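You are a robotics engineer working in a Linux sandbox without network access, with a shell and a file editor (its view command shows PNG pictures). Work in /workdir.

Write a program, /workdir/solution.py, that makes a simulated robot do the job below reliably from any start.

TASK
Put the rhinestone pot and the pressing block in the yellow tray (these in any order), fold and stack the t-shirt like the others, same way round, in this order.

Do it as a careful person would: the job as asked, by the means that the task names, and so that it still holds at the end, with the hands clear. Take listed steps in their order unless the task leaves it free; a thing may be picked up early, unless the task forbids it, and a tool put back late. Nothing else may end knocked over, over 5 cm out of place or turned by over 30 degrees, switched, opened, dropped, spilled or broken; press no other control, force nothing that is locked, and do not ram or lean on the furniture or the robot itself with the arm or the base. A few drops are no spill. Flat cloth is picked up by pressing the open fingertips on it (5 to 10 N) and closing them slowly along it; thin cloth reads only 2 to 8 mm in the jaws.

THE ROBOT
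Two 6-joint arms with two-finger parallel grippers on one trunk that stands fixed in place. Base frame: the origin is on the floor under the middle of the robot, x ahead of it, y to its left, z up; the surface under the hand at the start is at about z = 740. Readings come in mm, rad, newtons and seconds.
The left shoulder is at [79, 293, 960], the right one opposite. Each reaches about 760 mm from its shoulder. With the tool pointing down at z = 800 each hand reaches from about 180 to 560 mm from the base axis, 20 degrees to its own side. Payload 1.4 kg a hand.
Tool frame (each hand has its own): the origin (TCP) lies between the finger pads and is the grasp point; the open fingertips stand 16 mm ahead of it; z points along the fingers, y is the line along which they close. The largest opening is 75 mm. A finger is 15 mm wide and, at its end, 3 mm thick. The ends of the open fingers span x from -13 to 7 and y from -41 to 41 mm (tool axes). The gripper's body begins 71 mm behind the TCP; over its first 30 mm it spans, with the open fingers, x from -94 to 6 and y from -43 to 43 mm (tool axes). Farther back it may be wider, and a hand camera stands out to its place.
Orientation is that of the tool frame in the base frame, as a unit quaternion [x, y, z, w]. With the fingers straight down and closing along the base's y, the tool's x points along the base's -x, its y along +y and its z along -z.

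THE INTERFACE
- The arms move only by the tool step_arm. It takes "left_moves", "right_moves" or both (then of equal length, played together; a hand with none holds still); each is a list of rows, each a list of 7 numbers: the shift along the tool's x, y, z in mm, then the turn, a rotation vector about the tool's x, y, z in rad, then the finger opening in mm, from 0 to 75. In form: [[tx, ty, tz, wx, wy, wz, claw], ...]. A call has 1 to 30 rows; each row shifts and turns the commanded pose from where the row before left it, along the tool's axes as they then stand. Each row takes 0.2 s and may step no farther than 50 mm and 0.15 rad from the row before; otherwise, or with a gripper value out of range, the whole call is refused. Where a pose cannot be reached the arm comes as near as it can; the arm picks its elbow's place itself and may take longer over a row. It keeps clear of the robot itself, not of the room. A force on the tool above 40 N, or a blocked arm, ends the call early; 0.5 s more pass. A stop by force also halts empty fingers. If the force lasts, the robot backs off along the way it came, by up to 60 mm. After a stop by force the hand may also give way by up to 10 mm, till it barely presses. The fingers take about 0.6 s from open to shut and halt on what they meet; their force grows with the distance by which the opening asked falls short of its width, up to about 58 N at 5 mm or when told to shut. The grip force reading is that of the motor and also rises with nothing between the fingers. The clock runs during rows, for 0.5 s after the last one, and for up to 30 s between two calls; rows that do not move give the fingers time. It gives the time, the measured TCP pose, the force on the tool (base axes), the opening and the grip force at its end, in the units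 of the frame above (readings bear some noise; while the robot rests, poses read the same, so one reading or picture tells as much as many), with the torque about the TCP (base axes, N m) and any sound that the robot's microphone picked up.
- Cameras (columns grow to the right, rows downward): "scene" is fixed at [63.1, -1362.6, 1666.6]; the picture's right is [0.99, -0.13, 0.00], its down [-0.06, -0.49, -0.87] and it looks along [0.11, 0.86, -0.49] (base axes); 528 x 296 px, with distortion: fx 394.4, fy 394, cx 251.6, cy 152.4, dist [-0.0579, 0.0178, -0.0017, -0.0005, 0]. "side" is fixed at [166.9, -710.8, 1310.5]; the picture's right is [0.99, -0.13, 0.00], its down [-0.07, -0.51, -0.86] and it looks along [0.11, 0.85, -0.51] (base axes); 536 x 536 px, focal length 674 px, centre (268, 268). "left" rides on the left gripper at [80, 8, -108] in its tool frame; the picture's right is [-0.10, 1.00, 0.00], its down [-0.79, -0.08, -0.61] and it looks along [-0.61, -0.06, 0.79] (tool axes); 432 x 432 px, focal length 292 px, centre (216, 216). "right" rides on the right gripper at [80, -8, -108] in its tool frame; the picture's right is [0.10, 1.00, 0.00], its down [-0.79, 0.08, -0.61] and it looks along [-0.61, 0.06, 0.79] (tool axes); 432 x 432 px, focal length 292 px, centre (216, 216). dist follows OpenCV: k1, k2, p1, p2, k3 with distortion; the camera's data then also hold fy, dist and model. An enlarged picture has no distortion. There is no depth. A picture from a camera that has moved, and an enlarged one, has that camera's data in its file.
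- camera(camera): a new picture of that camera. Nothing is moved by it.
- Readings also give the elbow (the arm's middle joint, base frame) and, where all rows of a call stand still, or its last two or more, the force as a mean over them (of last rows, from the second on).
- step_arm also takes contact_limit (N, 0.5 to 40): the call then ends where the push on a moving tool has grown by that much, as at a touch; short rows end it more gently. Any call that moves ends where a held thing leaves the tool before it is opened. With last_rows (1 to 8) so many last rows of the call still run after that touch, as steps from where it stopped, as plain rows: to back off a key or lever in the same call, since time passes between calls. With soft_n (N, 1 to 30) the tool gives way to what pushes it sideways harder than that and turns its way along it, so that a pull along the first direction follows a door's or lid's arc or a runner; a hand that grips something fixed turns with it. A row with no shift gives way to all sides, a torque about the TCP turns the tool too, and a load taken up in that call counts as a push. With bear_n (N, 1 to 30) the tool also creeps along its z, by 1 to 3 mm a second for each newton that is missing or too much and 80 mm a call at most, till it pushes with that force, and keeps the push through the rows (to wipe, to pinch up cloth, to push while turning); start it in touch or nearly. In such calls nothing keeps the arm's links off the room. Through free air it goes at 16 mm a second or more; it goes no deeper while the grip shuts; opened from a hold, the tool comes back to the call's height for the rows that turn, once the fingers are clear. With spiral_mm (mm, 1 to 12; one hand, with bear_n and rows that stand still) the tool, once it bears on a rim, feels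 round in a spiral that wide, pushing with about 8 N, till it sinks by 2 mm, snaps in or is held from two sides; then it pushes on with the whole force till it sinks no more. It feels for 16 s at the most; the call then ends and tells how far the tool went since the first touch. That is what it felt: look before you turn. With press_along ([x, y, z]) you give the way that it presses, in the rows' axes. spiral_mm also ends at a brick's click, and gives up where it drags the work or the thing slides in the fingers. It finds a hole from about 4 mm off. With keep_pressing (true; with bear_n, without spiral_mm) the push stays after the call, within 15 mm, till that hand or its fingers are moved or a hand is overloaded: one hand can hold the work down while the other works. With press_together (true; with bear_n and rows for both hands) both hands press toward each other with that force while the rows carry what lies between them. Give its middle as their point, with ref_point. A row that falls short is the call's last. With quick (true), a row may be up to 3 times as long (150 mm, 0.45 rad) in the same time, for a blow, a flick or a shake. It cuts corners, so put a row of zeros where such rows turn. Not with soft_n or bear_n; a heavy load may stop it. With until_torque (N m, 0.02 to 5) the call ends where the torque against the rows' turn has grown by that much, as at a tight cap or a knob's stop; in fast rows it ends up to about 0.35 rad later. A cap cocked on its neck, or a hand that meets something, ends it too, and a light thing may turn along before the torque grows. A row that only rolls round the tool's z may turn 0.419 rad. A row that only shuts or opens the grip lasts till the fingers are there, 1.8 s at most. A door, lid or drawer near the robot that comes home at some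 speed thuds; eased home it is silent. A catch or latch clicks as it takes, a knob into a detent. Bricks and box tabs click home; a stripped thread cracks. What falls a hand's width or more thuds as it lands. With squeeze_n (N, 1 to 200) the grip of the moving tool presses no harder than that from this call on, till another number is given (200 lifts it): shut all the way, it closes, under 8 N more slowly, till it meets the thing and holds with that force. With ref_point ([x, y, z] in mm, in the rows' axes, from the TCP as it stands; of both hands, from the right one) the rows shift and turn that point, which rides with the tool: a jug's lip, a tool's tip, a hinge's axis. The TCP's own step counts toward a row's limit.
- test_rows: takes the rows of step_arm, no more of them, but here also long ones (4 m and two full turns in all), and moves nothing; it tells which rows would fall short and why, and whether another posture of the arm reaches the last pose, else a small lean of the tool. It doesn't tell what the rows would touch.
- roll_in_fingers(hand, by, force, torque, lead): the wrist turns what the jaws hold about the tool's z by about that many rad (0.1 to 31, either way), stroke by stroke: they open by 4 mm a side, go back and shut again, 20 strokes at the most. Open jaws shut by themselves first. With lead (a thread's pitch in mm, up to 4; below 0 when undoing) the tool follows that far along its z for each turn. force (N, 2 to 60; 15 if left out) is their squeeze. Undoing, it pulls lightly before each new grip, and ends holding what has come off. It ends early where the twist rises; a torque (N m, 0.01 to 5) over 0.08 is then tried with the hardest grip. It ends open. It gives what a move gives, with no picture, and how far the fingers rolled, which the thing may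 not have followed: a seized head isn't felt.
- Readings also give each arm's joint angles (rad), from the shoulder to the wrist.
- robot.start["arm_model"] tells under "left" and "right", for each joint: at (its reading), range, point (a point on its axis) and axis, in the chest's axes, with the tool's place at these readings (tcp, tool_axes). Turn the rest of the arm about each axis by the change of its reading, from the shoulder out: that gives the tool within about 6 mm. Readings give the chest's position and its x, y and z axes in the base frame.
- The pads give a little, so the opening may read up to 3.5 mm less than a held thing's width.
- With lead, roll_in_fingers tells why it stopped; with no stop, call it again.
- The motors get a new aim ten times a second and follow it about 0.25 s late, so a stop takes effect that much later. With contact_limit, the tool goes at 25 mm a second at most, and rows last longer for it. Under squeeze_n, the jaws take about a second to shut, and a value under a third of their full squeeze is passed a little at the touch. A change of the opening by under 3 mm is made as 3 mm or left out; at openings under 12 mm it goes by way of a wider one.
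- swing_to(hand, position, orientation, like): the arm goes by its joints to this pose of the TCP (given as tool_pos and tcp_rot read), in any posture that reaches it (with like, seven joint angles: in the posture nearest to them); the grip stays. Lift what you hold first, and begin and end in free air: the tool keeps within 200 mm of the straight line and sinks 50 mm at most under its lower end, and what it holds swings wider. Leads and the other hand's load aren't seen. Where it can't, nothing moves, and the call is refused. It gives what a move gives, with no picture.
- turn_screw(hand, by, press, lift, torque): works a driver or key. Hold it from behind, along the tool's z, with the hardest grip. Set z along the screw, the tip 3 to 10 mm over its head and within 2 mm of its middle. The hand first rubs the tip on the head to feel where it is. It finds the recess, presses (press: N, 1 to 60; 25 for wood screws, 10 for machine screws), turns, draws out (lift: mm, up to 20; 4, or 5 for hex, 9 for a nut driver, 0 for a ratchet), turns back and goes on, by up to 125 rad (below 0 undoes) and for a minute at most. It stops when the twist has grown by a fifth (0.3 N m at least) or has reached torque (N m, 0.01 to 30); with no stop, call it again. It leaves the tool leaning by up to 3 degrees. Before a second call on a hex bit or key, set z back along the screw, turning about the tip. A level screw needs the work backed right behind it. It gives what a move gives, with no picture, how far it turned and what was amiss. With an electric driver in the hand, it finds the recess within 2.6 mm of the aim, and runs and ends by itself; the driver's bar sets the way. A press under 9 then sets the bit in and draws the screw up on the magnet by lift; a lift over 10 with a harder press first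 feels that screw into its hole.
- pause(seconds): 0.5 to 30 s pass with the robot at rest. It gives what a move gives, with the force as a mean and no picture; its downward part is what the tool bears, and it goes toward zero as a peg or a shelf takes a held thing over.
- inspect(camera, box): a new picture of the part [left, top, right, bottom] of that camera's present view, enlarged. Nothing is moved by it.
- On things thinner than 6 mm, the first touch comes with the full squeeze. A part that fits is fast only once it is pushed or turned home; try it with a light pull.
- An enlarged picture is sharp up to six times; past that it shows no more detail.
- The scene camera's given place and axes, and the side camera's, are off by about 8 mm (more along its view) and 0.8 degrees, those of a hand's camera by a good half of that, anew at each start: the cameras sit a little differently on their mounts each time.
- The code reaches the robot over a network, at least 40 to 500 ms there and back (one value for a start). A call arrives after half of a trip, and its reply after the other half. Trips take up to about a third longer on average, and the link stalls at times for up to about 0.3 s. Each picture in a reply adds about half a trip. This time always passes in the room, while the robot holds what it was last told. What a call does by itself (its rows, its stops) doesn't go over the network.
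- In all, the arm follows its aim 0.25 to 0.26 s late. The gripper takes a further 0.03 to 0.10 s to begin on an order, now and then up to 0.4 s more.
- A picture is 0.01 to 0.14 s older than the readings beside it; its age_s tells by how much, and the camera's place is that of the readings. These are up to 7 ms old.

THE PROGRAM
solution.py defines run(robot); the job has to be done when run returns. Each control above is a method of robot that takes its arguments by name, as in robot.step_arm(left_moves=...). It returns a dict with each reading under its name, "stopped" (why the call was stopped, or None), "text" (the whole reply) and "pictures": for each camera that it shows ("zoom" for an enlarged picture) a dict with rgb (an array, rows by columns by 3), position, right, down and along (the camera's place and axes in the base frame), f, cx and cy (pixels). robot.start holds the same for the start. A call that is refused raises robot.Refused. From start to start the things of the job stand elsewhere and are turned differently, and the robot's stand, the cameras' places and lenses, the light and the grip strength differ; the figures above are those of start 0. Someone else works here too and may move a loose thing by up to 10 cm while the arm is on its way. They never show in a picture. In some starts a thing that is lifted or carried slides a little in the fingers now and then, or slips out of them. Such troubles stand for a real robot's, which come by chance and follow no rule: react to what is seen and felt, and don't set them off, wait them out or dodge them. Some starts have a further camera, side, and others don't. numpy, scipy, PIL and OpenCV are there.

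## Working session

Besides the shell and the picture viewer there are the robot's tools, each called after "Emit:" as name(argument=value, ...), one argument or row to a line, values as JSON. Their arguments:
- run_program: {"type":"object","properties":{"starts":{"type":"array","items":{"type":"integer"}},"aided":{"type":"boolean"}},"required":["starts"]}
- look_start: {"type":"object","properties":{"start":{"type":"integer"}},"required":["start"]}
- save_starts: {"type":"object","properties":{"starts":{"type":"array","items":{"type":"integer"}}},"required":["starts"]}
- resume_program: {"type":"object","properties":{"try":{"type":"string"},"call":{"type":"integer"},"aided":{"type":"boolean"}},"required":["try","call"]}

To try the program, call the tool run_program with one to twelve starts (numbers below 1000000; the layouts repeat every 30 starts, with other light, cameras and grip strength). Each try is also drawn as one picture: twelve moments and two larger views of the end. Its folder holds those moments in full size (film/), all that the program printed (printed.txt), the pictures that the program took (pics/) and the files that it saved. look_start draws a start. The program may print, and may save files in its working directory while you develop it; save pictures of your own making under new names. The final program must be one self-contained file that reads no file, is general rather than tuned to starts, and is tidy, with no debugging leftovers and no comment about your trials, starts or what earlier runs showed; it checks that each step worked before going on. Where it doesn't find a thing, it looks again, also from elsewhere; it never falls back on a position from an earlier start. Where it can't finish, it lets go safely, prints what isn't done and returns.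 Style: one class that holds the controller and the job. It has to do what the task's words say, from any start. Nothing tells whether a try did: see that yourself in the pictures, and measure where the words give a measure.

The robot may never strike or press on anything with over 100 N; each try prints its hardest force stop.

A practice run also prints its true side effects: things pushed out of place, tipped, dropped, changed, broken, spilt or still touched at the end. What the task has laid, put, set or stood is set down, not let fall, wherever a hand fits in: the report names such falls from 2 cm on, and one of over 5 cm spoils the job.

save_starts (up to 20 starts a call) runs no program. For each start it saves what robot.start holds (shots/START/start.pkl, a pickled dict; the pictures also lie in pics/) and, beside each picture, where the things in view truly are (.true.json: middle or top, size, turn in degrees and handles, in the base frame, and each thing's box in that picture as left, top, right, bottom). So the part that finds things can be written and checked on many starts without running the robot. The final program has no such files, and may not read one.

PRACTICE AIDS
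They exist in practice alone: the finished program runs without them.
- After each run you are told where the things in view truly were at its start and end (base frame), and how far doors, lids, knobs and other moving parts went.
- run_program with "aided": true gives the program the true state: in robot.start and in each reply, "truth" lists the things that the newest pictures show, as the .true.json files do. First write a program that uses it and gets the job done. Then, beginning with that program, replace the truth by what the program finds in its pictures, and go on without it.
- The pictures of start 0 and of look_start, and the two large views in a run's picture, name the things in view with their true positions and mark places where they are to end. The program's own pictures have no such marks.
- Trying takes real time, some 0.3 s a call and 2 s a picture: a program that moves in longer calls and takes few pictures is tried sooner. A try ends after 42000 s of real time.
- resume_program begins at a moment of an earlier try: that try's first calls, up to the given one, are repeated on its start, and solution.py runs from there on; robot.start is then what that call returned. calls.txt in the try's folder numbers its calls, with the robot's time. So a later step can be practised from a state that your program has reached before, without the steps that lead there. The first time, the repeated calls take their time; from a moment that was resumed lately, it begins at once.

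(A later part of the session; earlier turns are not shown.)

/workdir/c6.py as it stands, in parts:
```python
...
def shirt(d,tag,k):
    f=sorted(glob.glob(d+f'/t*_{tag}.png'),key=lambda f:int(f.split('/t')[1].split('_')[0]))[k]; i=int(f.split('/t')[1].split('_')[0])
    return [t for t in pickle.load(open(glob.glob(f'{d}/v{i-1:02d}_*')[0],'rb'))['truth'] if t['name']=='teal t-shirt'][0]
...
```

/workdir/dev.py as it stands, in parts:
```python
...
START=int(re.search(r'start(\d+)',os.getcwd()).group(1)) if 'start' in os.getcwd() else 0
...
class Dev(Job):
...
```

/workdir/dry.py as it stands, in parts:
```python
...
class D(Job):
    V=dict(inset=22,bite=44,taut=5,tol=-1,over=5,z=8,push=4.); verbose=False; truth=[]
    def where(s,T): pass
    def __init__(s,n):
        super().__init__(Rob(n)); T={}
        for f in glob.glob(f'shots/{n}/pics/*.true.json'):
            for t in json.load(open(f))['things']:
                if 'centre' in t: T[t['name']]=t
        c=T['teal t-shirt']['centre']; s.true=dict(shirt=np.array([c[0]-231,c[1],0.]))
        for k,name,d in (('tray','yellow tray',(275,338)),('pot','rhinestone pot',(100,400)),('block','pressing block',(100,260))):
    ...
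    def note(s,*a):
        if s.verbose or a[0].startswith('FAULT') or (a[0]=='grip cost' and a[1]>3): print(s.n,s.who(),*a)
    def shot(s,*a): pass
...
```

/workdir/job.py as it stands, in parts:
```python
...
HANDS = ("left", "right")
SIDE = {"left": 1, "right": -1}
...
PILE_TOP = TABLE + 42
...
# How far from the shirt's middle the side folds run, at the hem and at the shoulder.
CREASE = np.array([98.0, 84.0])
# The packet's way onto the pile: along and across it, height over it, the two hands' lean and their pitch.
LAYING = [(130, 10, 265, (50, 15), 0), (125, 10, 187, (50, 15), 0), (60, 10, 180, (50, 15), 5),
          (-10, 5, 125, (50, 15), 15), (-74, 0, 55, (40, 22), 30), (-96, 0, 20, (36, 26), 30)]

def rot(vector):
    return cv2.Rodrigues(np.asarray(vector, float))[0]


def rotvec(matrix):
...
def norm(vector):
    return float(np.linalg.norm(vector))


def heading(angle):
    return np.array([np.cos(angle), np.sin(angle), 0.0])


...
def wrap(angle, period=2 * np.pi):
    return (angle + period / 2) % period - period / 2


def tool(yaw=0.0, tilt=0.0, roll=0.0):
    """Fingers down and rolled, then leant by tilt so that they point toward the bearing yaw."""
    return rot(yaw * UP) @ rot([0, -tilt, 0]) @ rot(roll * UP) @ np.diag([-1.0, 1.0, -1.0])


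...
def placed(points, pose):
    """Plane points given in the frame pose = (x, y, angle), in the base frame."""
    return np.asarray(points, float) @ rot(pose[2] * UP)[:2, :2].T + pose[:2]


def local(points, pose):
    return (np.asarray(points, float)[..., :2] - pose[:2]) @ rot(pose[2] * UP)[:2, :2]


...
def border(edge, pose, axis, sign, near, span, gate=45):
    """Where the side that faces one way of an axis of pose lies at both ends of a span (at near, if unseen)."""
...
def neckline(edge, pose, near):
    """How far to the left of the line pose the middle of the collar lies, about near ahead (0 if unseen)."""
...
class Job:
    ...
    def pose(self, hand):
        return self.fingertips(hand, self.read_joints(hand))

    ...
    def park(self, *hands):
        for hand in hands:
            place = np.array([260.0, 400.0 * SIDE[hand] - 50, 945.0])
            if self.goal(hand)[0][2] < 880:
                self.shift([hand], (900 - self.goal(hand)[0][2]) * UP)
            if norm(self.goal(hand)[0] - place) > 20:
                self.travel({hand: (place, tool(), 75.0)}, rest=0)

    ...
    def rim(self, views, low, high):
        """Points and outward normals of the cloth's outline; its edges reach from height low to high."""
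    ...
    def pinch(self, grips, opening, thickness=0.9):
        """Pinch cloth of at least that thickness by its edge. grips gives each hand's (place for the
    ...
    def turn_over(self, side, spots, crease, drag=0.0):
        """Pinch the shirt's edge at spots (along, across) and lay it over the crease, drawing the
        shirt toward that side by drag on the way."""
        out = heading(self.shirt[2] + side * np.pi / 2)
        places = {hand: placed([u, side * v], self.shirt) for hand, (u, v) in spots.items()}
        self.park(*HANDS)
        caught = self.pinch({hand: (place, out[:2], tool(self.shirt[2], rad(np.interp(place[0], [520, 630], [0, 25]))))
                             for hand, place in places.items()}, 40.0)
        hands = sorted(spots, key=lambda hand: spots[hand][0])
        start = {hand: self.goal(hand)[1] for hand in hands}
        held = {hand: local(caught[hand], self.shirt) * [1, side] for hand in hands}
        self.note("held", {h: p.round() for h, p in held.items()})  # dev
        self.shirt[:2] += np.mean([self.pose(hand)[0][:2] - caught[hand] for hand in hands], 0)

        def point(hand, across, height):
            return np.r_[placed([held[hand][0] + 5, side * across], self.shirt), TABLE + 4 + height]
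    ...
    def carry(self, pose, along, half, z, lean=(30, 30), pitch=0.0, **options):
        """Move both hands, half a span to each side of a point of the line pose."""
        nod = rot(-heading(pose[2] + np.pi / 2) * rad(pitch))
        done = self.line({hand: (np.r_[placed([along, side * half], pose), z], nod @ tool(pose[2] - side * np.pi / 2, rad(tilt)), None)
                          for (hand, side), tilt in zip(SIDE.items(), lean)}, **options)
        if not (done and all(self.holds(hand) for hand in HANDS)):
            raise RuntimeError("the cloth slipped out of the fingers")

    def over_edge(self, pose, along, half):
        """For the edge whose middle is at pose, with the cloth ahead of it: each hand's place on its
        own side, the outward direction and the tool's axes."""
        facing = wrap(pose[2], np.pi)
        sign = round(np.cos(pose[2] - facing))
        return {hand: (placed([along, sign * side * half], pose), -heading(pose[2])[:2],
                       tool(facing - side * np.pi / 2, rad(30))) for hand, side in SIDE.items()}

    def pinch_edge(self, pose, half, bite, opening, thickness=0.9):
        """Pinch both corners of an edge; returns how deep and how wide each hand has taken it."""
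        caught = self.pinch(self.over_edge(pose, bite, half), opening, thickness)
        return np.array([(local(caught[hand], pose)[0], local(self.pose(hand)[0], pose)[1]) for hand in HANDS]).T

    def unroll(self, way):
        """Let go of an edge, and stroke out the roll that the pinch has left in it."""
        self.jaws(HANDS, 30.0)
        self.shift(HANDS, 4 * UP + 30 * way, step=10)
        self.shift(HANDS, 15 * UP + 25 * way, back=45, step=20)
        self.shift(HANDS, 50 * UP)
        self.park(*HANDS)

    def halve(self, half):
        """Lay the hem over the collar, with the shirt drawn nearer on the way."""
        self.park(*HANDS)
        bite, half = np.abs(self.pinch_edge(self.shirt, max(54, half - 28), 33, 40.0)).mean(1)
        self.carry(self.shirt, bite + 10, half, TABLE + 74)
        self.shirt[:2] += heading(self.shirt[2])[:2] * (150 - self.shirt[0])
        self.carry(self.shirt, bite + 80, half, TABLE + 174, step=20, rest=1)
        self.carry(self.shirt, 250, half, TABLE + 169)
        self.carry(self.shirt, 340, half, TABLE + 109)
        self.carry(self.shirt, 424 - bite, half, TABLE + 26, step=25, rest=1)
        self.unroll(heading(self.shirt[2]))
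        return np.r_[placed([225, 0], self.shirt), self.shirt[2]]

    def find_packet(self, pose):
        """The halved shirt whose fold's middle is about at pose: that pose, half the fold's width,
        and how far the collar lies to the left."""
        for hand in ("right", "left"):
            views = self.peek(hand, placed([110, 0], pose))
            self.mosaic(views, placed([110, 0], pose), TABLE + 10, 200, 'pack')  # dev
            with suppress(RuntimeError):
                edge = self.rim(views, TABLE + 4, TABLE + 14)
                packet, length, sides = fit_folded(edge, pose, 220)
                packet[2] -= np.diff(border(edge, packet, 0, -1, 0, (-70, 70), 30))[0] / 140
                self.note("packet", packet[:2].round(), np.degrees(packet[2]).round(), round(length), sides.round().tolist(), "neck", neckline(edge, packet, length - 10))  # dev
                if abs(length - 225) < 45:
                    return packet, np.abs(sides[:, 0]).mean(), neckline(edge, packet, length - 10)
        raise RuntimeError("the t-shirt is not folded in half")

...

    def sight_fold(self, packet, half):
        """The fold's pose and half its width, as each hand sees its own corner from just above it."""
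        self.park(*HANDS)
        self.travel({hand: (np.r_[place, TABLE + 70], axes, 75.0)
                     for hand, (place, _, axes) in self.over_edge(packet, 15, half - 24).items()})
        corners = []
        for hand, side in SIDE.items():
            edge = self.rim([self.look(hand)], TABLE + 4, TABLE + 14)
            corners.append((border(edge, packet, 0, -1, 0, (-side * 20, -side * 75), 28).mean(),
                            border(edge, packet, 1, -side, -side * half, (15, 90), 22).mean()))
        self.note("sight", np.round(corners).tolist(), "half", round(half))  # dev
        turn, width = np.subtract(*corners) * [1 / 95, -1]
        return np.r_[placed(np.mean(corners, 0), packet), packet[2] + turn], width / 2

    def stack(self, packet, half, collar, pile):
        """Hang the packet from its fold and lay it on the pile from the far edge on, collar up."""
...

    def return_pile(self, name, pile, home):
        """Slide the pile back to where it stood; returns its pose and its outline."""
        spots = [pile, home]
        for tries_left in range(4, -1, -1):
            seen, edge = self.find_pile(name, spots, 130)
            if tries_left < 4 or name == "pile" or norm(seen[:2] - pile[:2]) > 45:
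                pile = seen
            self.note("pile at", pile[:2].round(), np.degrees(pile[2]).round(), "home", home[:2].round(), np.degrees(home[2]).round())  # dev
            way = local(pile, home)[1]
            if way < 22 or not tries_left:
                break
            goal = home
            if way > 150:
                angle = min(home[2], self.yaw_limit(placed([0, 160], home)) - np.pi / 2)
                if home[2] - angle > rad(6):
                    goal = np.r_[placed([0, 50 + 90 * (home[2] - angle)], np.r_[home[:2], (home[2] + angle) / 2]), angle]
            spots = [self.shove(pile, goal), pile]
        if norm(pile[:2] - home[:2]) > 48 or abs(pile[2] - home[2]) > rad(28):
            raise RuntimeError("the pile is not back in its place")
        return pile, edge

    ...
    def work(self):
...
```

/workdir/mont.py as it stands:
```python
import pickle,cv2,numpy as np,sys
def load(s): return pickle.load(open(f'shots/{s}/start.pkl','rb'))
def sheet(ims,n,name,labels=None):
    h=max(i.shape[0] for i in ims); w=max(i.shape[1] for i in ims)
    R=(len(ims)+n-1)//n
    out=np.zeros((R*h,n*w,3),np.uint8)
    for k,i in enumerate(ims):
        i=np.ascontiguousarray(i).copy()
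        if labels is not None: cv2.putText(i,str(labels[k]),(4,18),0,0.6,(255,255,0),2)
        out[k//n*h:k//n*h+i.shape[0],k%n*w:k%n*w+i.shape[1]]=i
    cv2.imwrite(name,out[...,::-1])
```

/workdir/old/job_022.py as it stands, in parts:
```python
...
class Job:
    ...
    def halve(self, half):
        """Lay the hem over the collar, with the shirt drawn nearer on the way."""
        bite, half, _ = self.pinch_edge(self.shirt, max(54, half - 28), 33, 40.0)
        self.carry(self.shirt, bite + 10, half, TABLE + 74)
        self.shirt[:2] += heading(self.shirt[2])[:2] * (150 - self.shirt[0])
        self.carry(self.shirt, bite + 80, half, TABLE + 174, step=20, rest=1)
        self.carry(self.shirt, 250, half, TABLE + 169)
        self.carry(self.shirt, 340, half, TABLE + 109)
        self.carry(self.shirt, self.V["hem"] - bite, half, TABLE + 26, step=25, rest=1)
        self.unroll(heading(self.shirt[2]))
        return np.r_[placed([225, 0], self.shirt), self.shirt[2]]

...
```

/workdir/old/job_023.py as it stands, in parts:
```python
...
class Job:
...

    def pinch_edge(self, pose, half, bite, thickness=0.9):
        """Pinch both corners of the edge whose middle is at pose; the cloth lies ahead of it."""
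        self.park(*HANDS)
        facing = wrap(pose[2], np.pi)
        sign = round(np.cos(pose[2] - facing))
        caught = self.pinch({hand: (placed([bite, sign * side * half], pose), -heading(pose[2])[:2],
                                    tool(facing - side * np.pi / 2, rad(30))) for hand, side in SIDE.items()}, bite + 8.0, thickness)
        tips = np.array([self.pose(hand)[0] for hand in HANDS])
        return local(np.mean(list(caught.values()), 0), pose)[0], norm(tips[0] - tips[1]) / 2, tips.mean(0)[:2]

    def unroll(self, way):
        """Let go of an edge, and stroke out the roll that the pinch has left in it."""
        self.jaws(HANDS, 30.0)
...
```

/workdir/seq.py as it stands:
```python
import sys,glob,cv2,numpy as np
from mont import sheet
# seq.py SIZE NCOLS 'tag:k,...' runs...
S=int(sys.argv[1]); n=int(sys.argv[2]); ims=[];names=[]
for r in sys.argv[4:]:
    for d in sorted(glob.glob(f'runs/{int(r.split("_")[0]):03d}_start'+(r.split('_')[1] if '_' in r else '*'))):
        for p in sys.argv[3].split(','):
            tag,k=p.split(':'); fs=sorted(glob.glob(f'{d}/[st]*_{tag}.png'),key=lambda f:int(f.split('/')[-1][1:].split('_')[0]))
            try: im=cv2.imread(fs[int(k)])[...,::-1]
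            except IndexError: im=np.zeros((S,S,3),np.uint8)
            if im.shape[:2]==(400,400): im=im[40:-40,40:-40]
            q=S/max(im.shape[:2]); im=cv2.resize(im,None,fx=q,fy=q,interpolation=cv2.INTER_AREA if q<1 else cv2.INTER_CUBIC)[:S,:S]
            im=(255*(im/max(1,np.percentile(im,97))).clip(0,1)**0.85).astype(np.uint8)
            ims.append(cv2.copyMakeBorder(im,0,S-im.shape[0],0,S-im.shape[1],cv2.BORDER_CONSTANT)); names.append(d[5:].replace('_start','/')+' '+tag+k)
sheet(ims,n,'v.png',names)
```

View /workdir/v.png

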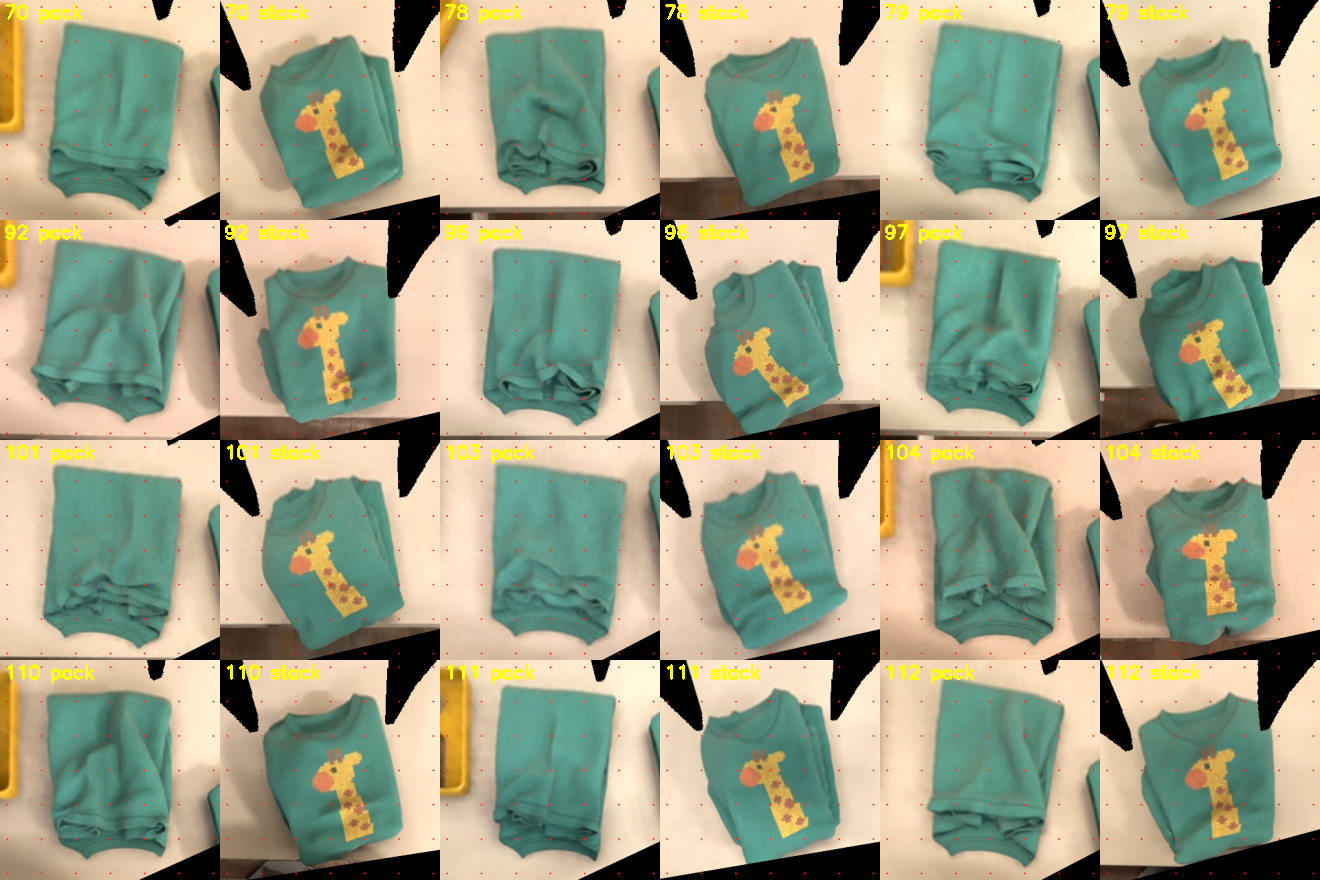

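```bash
cd /workdir && python st.py 24 260 4 'scan:-1,pack:0' 104 110 78 92 97 103 79 112; for s in 104 110 78 92 97 103 79 112; do echo "$s: $(grep '  strip' runs/024_start$s/log.txt | tail -1)"; grep -A16 "MARK strip" runs/024_start$s/log.txt | grep " pinch " | tail -2 | cut -d']' -f2- | cut -c1-130; done
```

```text
104:    strip [ 2.6635e+02 -1.0830e+01  2.0000e-02] 422 [[89.0, 84.0], [-89.0, -83.0]]
 pinch l p[278  52 761] err[-0  2 -0] ypr[-90   1 -30] F[ 1   0.5 -1.1] w5.0 g6.9
 pinch r p[281 -70 759] err[ 1  1 -2] ypr[92 -1 30] F[-0.9  0.2 -1.5] w2.5 g50.4
110:    strip [ 2.5141e+02 -3.2600e+01  7.0000e-02] 427 [[96.0, 78.0], [-95.0, -80.0]]
 pinch l p[259  35 759] err[-0  0 -2] ypr[-86   2 -30] F[ 0.1  0.4 -1.1] w3.9 g15.5
 pinch r p[269 -99 759] err[-0 -0 -2] ypr[95 -3 30] F[ 0.2 -0.1 -2 ] w3.5 g17.6
78:    strip [ 3.1862e+02  1.4310e+01 -5.0000e-02] 428 [[83.0, 74.0], [-84.0, -73.0]]
 pinch l p[334  70 757] err[-1  2 -4] ypr[-94  -2 -30] F[ 0.2 -0.3 -0.7] w4.0 g59.9
 pinch r p[328 -43 760] err[-1 -1 -1] ypr[87  2 30] F[ 0.4  0.2 -0.5] w4.8 g18.7
92:    strip [ 2.9177e+02  2.9600e+00 -2.0000e-02] 425 [[88.0, 92.0], [-92.0, -88.0]]
 pinch l p[305  66 757] err[-2  2 -4] ypr[-92  -1 -30] F[-0.4 -0.6 -1.2] w5.0 g9.7
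 pinch r p[303 -60 759] err[-1 -0 -2] ypr[89  1 30] F[-0.3 -0.1 -0.9] w5.2 g10.9
97:    strip [ 3.0954e+02 -2.0660e+01  3.0000e-02] 419 [[89.0, 80.0], [-90.0, -79.0]]
 pinch l p[318  43 757] err[-2  1 -4] ypr[-89   1 -30] F[-0.1  0  -1.7] w3.8 g15.3
 pinch r p[325 -81 760] err[ 0  1 -1] ypr[92 -1 30] F[-0.7  0.5 -0.5] w3.2 g9.3
103:    strip [ 2.4779e+02 -4.7800e+00 -6.0000e-02] 425 [[92.0, 84.0], [-91.0, -85.0]]
 pinch l p[265  58 760] err[ 0  0 -1] ypr[-94  -2 -30] F[ 0.8 -1.2 -1.8] w2.6 g59.9
 pinch r p[257 -69 760] err[ 0  0 -1] ypr[87  2 30] F[-0.3 -0.9 -0.2] w3.2 g59.8
79:    strip [ 2.4972e+02 -3.0390e+01  9.0000e-02] 428 [[91.0, 77.0], [-90.0, -78.0]]
 pinch l p[260  32 758] err[ 3 -1 -3] ypr[-85   3 -30] F[ 1   0  -0.9] w4.8 g15.1
 pinch r p[268 -91 761] err[-0  0 -0] ypr[96 -3 30] F[-0.9  0.3 -0.8] w4.4 g16.2
112:    strip [239.74 -14.53  -0.  ] 430 [[89.0, 76.0], [-89.0, -76.0]]
 pinch l p[254  46 760] err[ 1 -1 -1] ypr[-91   0 -30] F[-0.7  1.4 -1.6] w3.8 g11.0
 pinch r p[253 -74 764] err[1 2 3] ypr[90  0 31] F[-0.7 -0.8 -1.4] w4.0 g8.8
```

View /workdir/v.png

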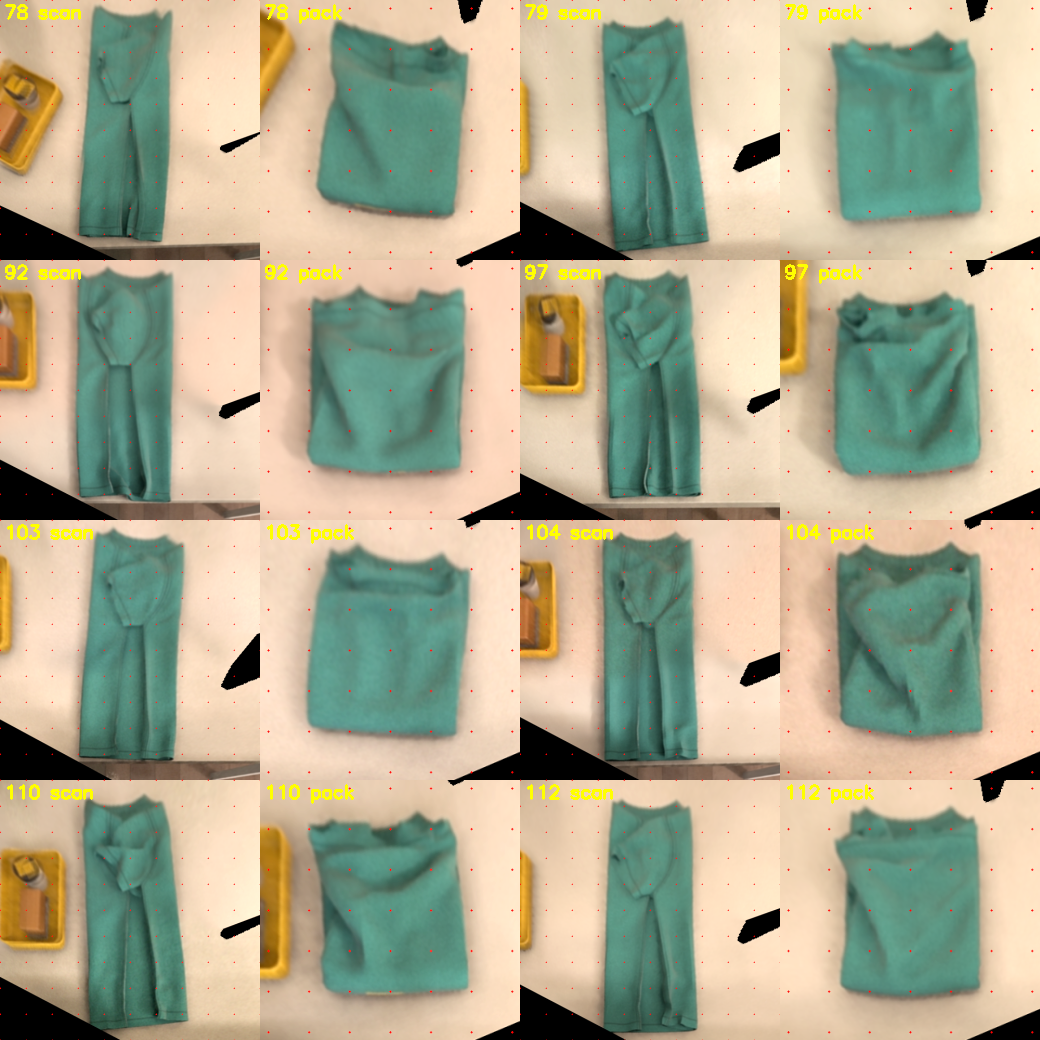

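```bash
cd /workdir && python seq.py 165 8 'pack:0' 22 23 && python - <<'EOF'
import glob,pickle,numpy as np
for run in (22,23,24):
    o=[]
    for d in sorted(glob.glob(f'runs/0{run}_*')):
        r=[]
        for tag,k in(('scan',-1),('pack',0),('pack',-1),('stack',0)):
            f=sorted(glob.glob(d+f'/t*_{tag}.png'),key=lambda f:int(f.split('/t')[1].split('_')[0]))[k]; i=int(f.split('/t')[1].split('_')[0])
            t=[t for t in pickle.load(open(glob.glob(f'{d}/v{i-1:02d}_*')[0],'rb'))['truth'] if t['name']=='teal t-shirt'][0]; r.append(int(t['top_z']-740-42*(tag=='stack')))
        o.append(d.split('start')[1]+':'+'/'.join(map(str,r)))
    print(run,' '.join(o))
EOF
```

```text
22 62:44/41/39/46 63:24/49/50/43 66:32/40/41/36 67:35/50/44/37 71:31/49/45/34 72:43/49/46/38 75:25/36/35/32 76:48/45/40/38 78:40/39/40/35 85:32/36/36/38 86:33/35/32/40 89:35/46/43/42
23 60:26/51/48/36 61:24/46/47/38 63:23/36/35/33 64:28/42/40/34 65:29/41/40/34 68:32/45/42/36 69:45/43/41/38 70:33/38/38/42 78:32/46/41/38 79:27/35/35/42 86:33/42/40/36 88:46/49/46/34
24 101:32/45/39/37 103:27/42/41/35 104:31/54/50/44 110:38/52/47/37 111:26/39/40/38 112:30/52/46/36 70:29/37/35/31 78:36/53/47/38 79:31/44/40/32 92:33/49/46/31 96:37/48/41/31 97:30/42/45/34
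```

View /workdir/v.png

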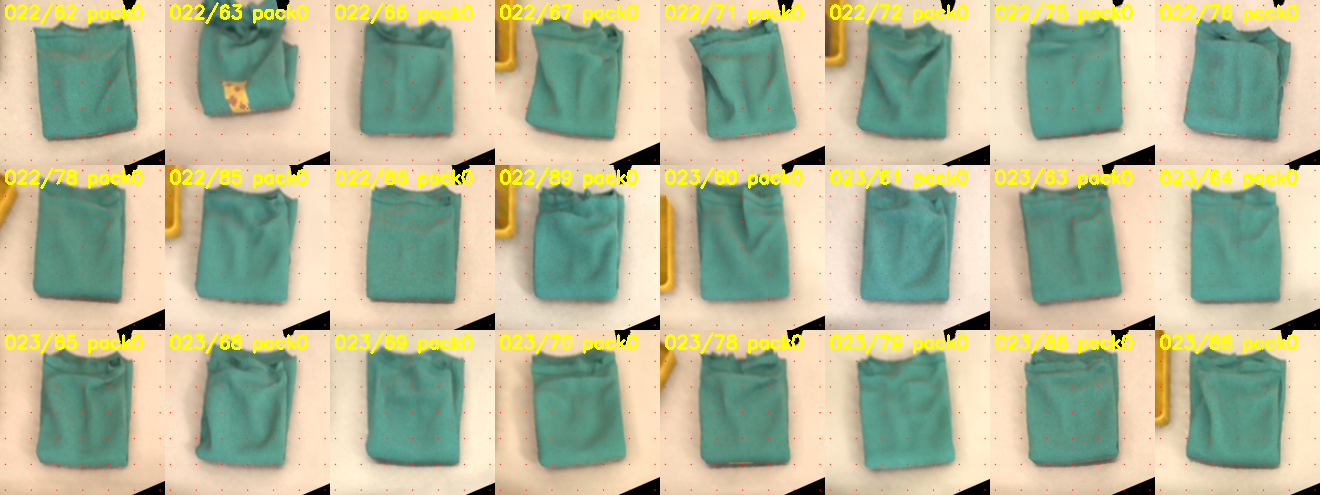

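```bash
cd /workdir && cat > c10.py <<'EOF'
import glob,pickle,sys,re,numpy as np
from job import *
np.set_printoptions(suppress=True,precision=0)
J=Job.__new__(Job)
def view(d,tag,k):
    f=sorted(glob.glob(d+f'/t*_{tag}.png'),key=lambda f:int(f.split('/t')[1].split('_')[0]))[k]; i=int(f.split('/t')[1].split('_')[0])
    v=pickle.load(open(glob.glob(f'{d}/v{i-1:02d}_*')[0],'rb')); J.hidden={v['hand']:v['hidden']}; v['rgb']=cv2.GaussianBlur(v['rgb'].astype(np.float32),(0,0),0.8); return v
def ext(v,pose,zf,zn):
    p=local(J.rim([v],zf,zf),pose); p=p[(np.abs(p)<[170,80]).all(1)]; q=local(J.rim([v],zn,zn),pose); q=q[(np.abs(q)<[170,80]).all(1)]
    return np.percentile(q[q[:,0]<0,0],10),np.percentile(p[p[:,0]>0,0],97)
for run in sys.argv[1:]:
  A=[]
  for d in sorted(glob.glob(f'runs/{int(run):03d}_*'),key=lambda d:int(d.split('start')[1])):
    try: R=pickle.load(open(d+'/ready.pkl','rb')); pose=R['pile']; a=ext(view(d,'pile',-1),pose,782,778); b=view(d,'stack',0); e=ext(b,pose,783,795)
    except Exception as e: print(d,e); continue
    s=[t for t in b['truth'] if t['name']=='teal t-shirt'][0]; c=np.array(s['corners']); o=np.argsort(np.linalg.norm(c-s['neck'],axis=1))
    L=open(d+'/log.txt').read(); pk=re.findall(r'packet \[.*?\] \S+ (\d+)',L)[-1]
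    r=[np.diff(a)[0],*e,np.diff(e)[0],norm(c[o[2:]].mean(0)[:2]-s['neck'][:2]),norm((c[o[0]]-c[o[1]])[:2]),norm((c[o[2]]-c[o[3]])[:2]),int(pk)]; A.append(r)
    print(d[5:],re.search(r"'bite': (\d+)",L).group(1),'pile len %.0f | near %.0f far %.0f len %.0f | true fold-neck %.0f shoulders %.0f fold w %.0f | packet %d'%tuple(r))
  print(np.mean(A,0),np.std(A,0))
EOF
python c10.py 22 23 24
```

```text
022_start62 42 pile len 213 | near -125 far 112 len 238 | true fold-neck 204 shoulders 183 fold w 159 | packet 234
022_start63 42 pile len 212 | near -127 far 98 len 225 | true fold-neck 158 shoulders 185 fold w 140 | packet 257
022_start66 42 pile len 211 | near -128 far 113 len 241 | true fold-neck 214 shoulders 180 fold w 165 | packet 230
022_start67 42 pile len 210 | near -133 far 112 len 245 | true fold-neck 220 shoulders 172 fold w 150 | packet 235
022_start71 42 pile len 209 | near -118 far 127 len 245 | true fold-neck 217 shoulders 188 fold w 158 | packet 228
022_start72 42 pile len 211 | near -138 far 101 len 238 | true fold-neck 196 shoulders 173 fold w 145 | packet 232
022_start75 42 pile len 212 | near -129 far 120 len 248 | true fold-neck 222 shoulders 212 fold w 160 | packet 234
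022_start76 42 pile len 212 | near -131 far 108 len 239 | true fold-neck 212 shoulders 164 fold w 168 | packet 227
022_start78 42 pile len 210 | near -119 far 131 len 250 | true fold-neck 224 shoulders 235 fold w 155 | packet 235
022_start85 42 pile len 213 | near -127 far 118 len 245 | true fold-neck 227 shoulders 181 fold w 154 | packet 232
022_start86 42 pile len 210 | near -133 far 118 len 250 | true fold-neck 227 shoulders 201 fold w 155 | packet 238
022_start89 42 pile len 212 | near -126 far 125 len 251 | true fold-neck 225 shoulders 171 fold w 140 | packet 234
[ 211. -128.  115.  243.  212.  187.  154.  235.] [ 1.  6. 10.  7. 19. 19.  9.  7.]
023_start60 42 pile len 212 | near -127 far 117 len 244 | true fold-neck 223 shoulders 202 fold w 158 | packet 244
023_start61 48 pile len 214 | near -132 far 120 len 252 | true fold-neck 227 shoulders 192 fold w 159 | packet 242
023_start63 42 pile len 211 | near -123 far 126 len 249 | true fold-neck 228 shoulders 208 fold w 160 | packet 234
023_start64 48 pile len 211 | near -129 far 117 len 247 | true fold-neck 226 shoulders 191 fold w 151 | packet 239
023_start65 42 pile len 212 | near -123 far 122 len 245 | true fold-neck 226 shoulders 227 fold w 150 | packet 236
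023_start68 48 pile len 213 | near -132 far 125 len 257 | true fold-neck 227 shoulders 189 fold w 154 | packet 249
023_start69 42 pile len 210 | near -124 far 123 len 247 | true fold-neck 225 shoulders 211 fold w 167 | packet 239
023_start70 48 pile len 211 | near -139 far 112 len 251 | true fold-neck 224 shoulders 191 fold w 152 | packet 240
023_start78 42 pile len 210 | near -128 far 113 len 241 | true fold-neck 212 shoulders 153 fold w 149 | packet 232
023_start79 48 pile len 211 | near -143 far 107 len 250 | true fold-neck 220 shoulders 170 fold w 145 | packet 232
023_start86 42 pile len 211 | near -125 far 124 len 249 | true fold-neck 227 shoulders 185 fold w 160 | packet 240
023_start88 48 pile len 212 | near -133 far 119 len 252 | true fold-neck 224 shoulders 207 fold w 161 | packet 239
[ 211. -130.  119.  249.  224.  194.  155.  239.] [ 1.  6.  5.  4.  4. 19.  6.  5.]
024_start70 42 pile len 211 | near -143 far 116 len 259 | true fold-neck 229 shoulders 174 fold w 154 | packet 239
024_start78 42 pile len 211 | near -144 far 98 len 242 | true fold-neck 211 shoulders 172 fold w 151 | packet 226
024_start79 37 pile len 210 | near -140 far 113 len 253 | true fold-neck 218 shoulders 180 fold w 153 | packet 231
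024_start92 37 pile len 212 | near -145 far 99 len 243 | true fold-neck 225 shoulders 192 fold w 148 | packet 232
024_start96 42 pile len 210 | near -155 far 99 len 254 | true fold-neck 212 shoulders 173 fold w 161 | packet 234
024_start97 37 pile len 212 | near -139 far 99 len 238 | true fold-neck 220 shoulders 150 fold w 150 | packet 236
024_start101 42 pile len 210 | near -158 far 101 len 259 | true fold-neck 224 shoulders 146 fold w 158 | packet 237
024_start103 37 pile len 212 | near -152 far 115 len 267 | true fold-neck 223 shoulders 147 fold w 167 | packet 235
024_start104 42 pile len 210 | near -148 far 99 len 247 | true fold-neck 222 shoulders 146 fold w 153 | packet 240
024_start110 37 pile len 212 | near -145 far 103 len 248 | true fold-neck 213 shoulders 178 fold w 159 | packet 230
024_start111 42 pile len 211 | near -138 far 117 len 255 | true fold-neck 235 shoulders 136 fold w 131 | packet 235
024_start112 37 pile len 210 | near -140 far 104 len 244 | true fold-neck 223 shoulders 199 fold w 147 | packet 239
[ 211. -145.  105.  251.  221.  166.  153.  234.] [ 1.  6.  7.  8.  7. 20.  8.  4.]
```

```bash
cd /workdir && cp job.py old/job_024.py && python - <<'EOF'
s=open('job.py').read()
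def rep(a,b):
    global s
    assert s.count(a)==1,(s.count(a),a); s=s.replace(a,b)
rep("CREASE = np.array([98.0, 84.0])","CREASE = np.array([94.0, 86.0])")
a=s.index("LAYING = ["); b=s.index("\n\n\ndef rot(")
s=s[:a]+'''LAYING = [(130, 10, 260, (50, 15), 0), (125, 10, 179, (50, 15), 0), (60, 10, 172, (50, 15), 5),
          (-5, 5, 120, (50, 15), 15), (-65, 0, 55, (40, 22), 30), (-86, 0, 20, (36, 26), 30)]'''+s[b:]
a=s.index("    def over_edge(self"); b=s.index("    def unroll(self")
s=s[:a]+'''    def pinch_edge(self, pose, half, bite, thickness=0.9):
        """Pinch both corners of the edge whose middle is at pose, with the cloth ahead of it;
        returns how far along and across that pose each hand has taken it."""
        self.park(*HANDS)
        facing = wrap(pose[2], np.pi)
        sign = round(np.cos(pose[2] - facing))
        caught = self.pinch({hand: (placed([bite, sign * side * half], pose), -heading(pose[2])[:2],
                                    tool(facing - side * np.pi / 2, rad(30))) for hand, side in SIDE.items()},
                            bite + 8.0, thickness)
        return np.array([(local(caught[hand], pose)[0], local(self.pose(hand)[0], pose)[1]) for hand in HANDS]).T

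'''+s[b:]
rep('''        self.park(*HANDS)
        bite, half = np.abs(self.pinch_edge(self.shirt, max(54, half - 28), 33, 40.0)).mean(1)
''','''        bite, half = np.abs(self.pinch_edge(self.shirt, max(54, half - 28), 33)).mean(1) + [0, 3]
''')
rep("(150 - self.shirt[0])","(145 - self.shirt[0])")
rep("self.carry(self.shirt, 340, half","self.carry(self.shirt, 350, half")
rep("424 - bite",'self.V["hem"] - bite')
rep('''                packet[2] -= np.diff(border(edge, packet, 0, -1, 0, (-70, 70), 30))[0] / 140
''','')
rep('''that pose, half the fold's width,
        and how far the collar lies to the left."""''','''that pose, and half the fold's width."""''')
rep("return packet, np.abs(sides[:, 0]).mean(), neckline(edge, packet, length - 10)","return packet, np.abs(sides[:, 0]).mean()")
a=s.index("    def sight_fold(self"); b=s.index("    def return_pile")
s=s[:a]+'''    def stack(self, packet, half, pile):
        """Hang the packet from its fold and lay it on the pile from the far edge on, collar up."""
        bites, sides = self.pinch_edge(packet, half - self.V["inset"], self.V["bite"], 3.2)
        self.shot("grip", packet, 260)  # dev
        half = np.abs(sides).mean() + 4
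        skew = rad(4) + (bites[1] - bites[0]) / (2 * half)
        self.note("bites", bites.round(), sides.round(), "skew", np.degrees(skew).round(1))  # dev
        here = np.r_[placed([bites.mean() / 2, sides.mean()], packet), packet[2] + np.pi]
        line = np.r_[placed([0, 86 * skew - sides.mean()], pile), pile[2] + skew]
        for along, height in ((-30, 58), (-90, 148), (-110, 260)):
            self.carry(here, along, half, PILE_TOP + height)
        self.shot("hang", placed([-110, 0], here), 200, 930)  # dev
        for along, across, height, lean, pitch in LAYING:
            self.carry(np.r_[placed([0, across], line), line[2]], along, half, PILE_TOP + height, lean, pitch, step=20, rest=1)
            self.shot("lay", pile, 230, 860)  # dev
        self.unroll(-heading(line[2]))

'''+s[b:]
open('job.py','w').write(s)
d=open('dry.py').read().replace("V=dict(inset=22,","V=dict(hem=448,inset=22,")
open('dry.py','w').write(d)
EOF
cat > t.py <<'EOF'
STARTS=[78,79,70,92,96,97,101,103,104,110,111,112]
def run(robot):
    k=STARTS.index(START)
    Dev.V=dict(inset=23,bite=44,hem=(448,438)[k%2])
    d=Dev(robot); d.note(Dev.V)
    try: d.work()
    except Exception: d.note(traceback.format_exc()); print('CRASH')
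EOF
python dry.py 0 7 19 28 10 & python dry.py 3 26 11 5 18; wait; python dry.py 7 -v | grep -A12 "halve right" | tail -14 | cut -c1-190; cat job.py dev.py t.py > solution.py
```

```text
3 turn_over FAULT 11 [array([267.,  53., 764.]), array([542., -42., 782.])]
   halve left [560.  47. 766.] [-90   0 -30]
   halve right [560. -71. 766.] [90  0 30]
7 release [([560.0, 47.0, 766.0], [-90, 0, -30]), ([560.0, -71.0, 766.0], [90, 0, 30])]
   unroll left [560.  47. 766.] [-90   0 -30]
   unroll right [560. -71. 766.] [90  0 30]
   unroll left [590.  47. 770.] [-88   6 -32]
   unroll right [590. -71. 770.] [89  4 31]
   unroll left [611.  71. 823.] [-86  11 -34]
   unroll right [612. -94. 823.] [87 10 33]
   unroll left [611.  71. 873.] [-85  14 -35]
   unroll right [612. -95. 873.] [86 13 34]
   park left [611.  71. 900.] [-85  16 -35]
   park left [260. 350. 945.] [0 0 0]
   park right [612. -95. 900.] [85 15 34]
```

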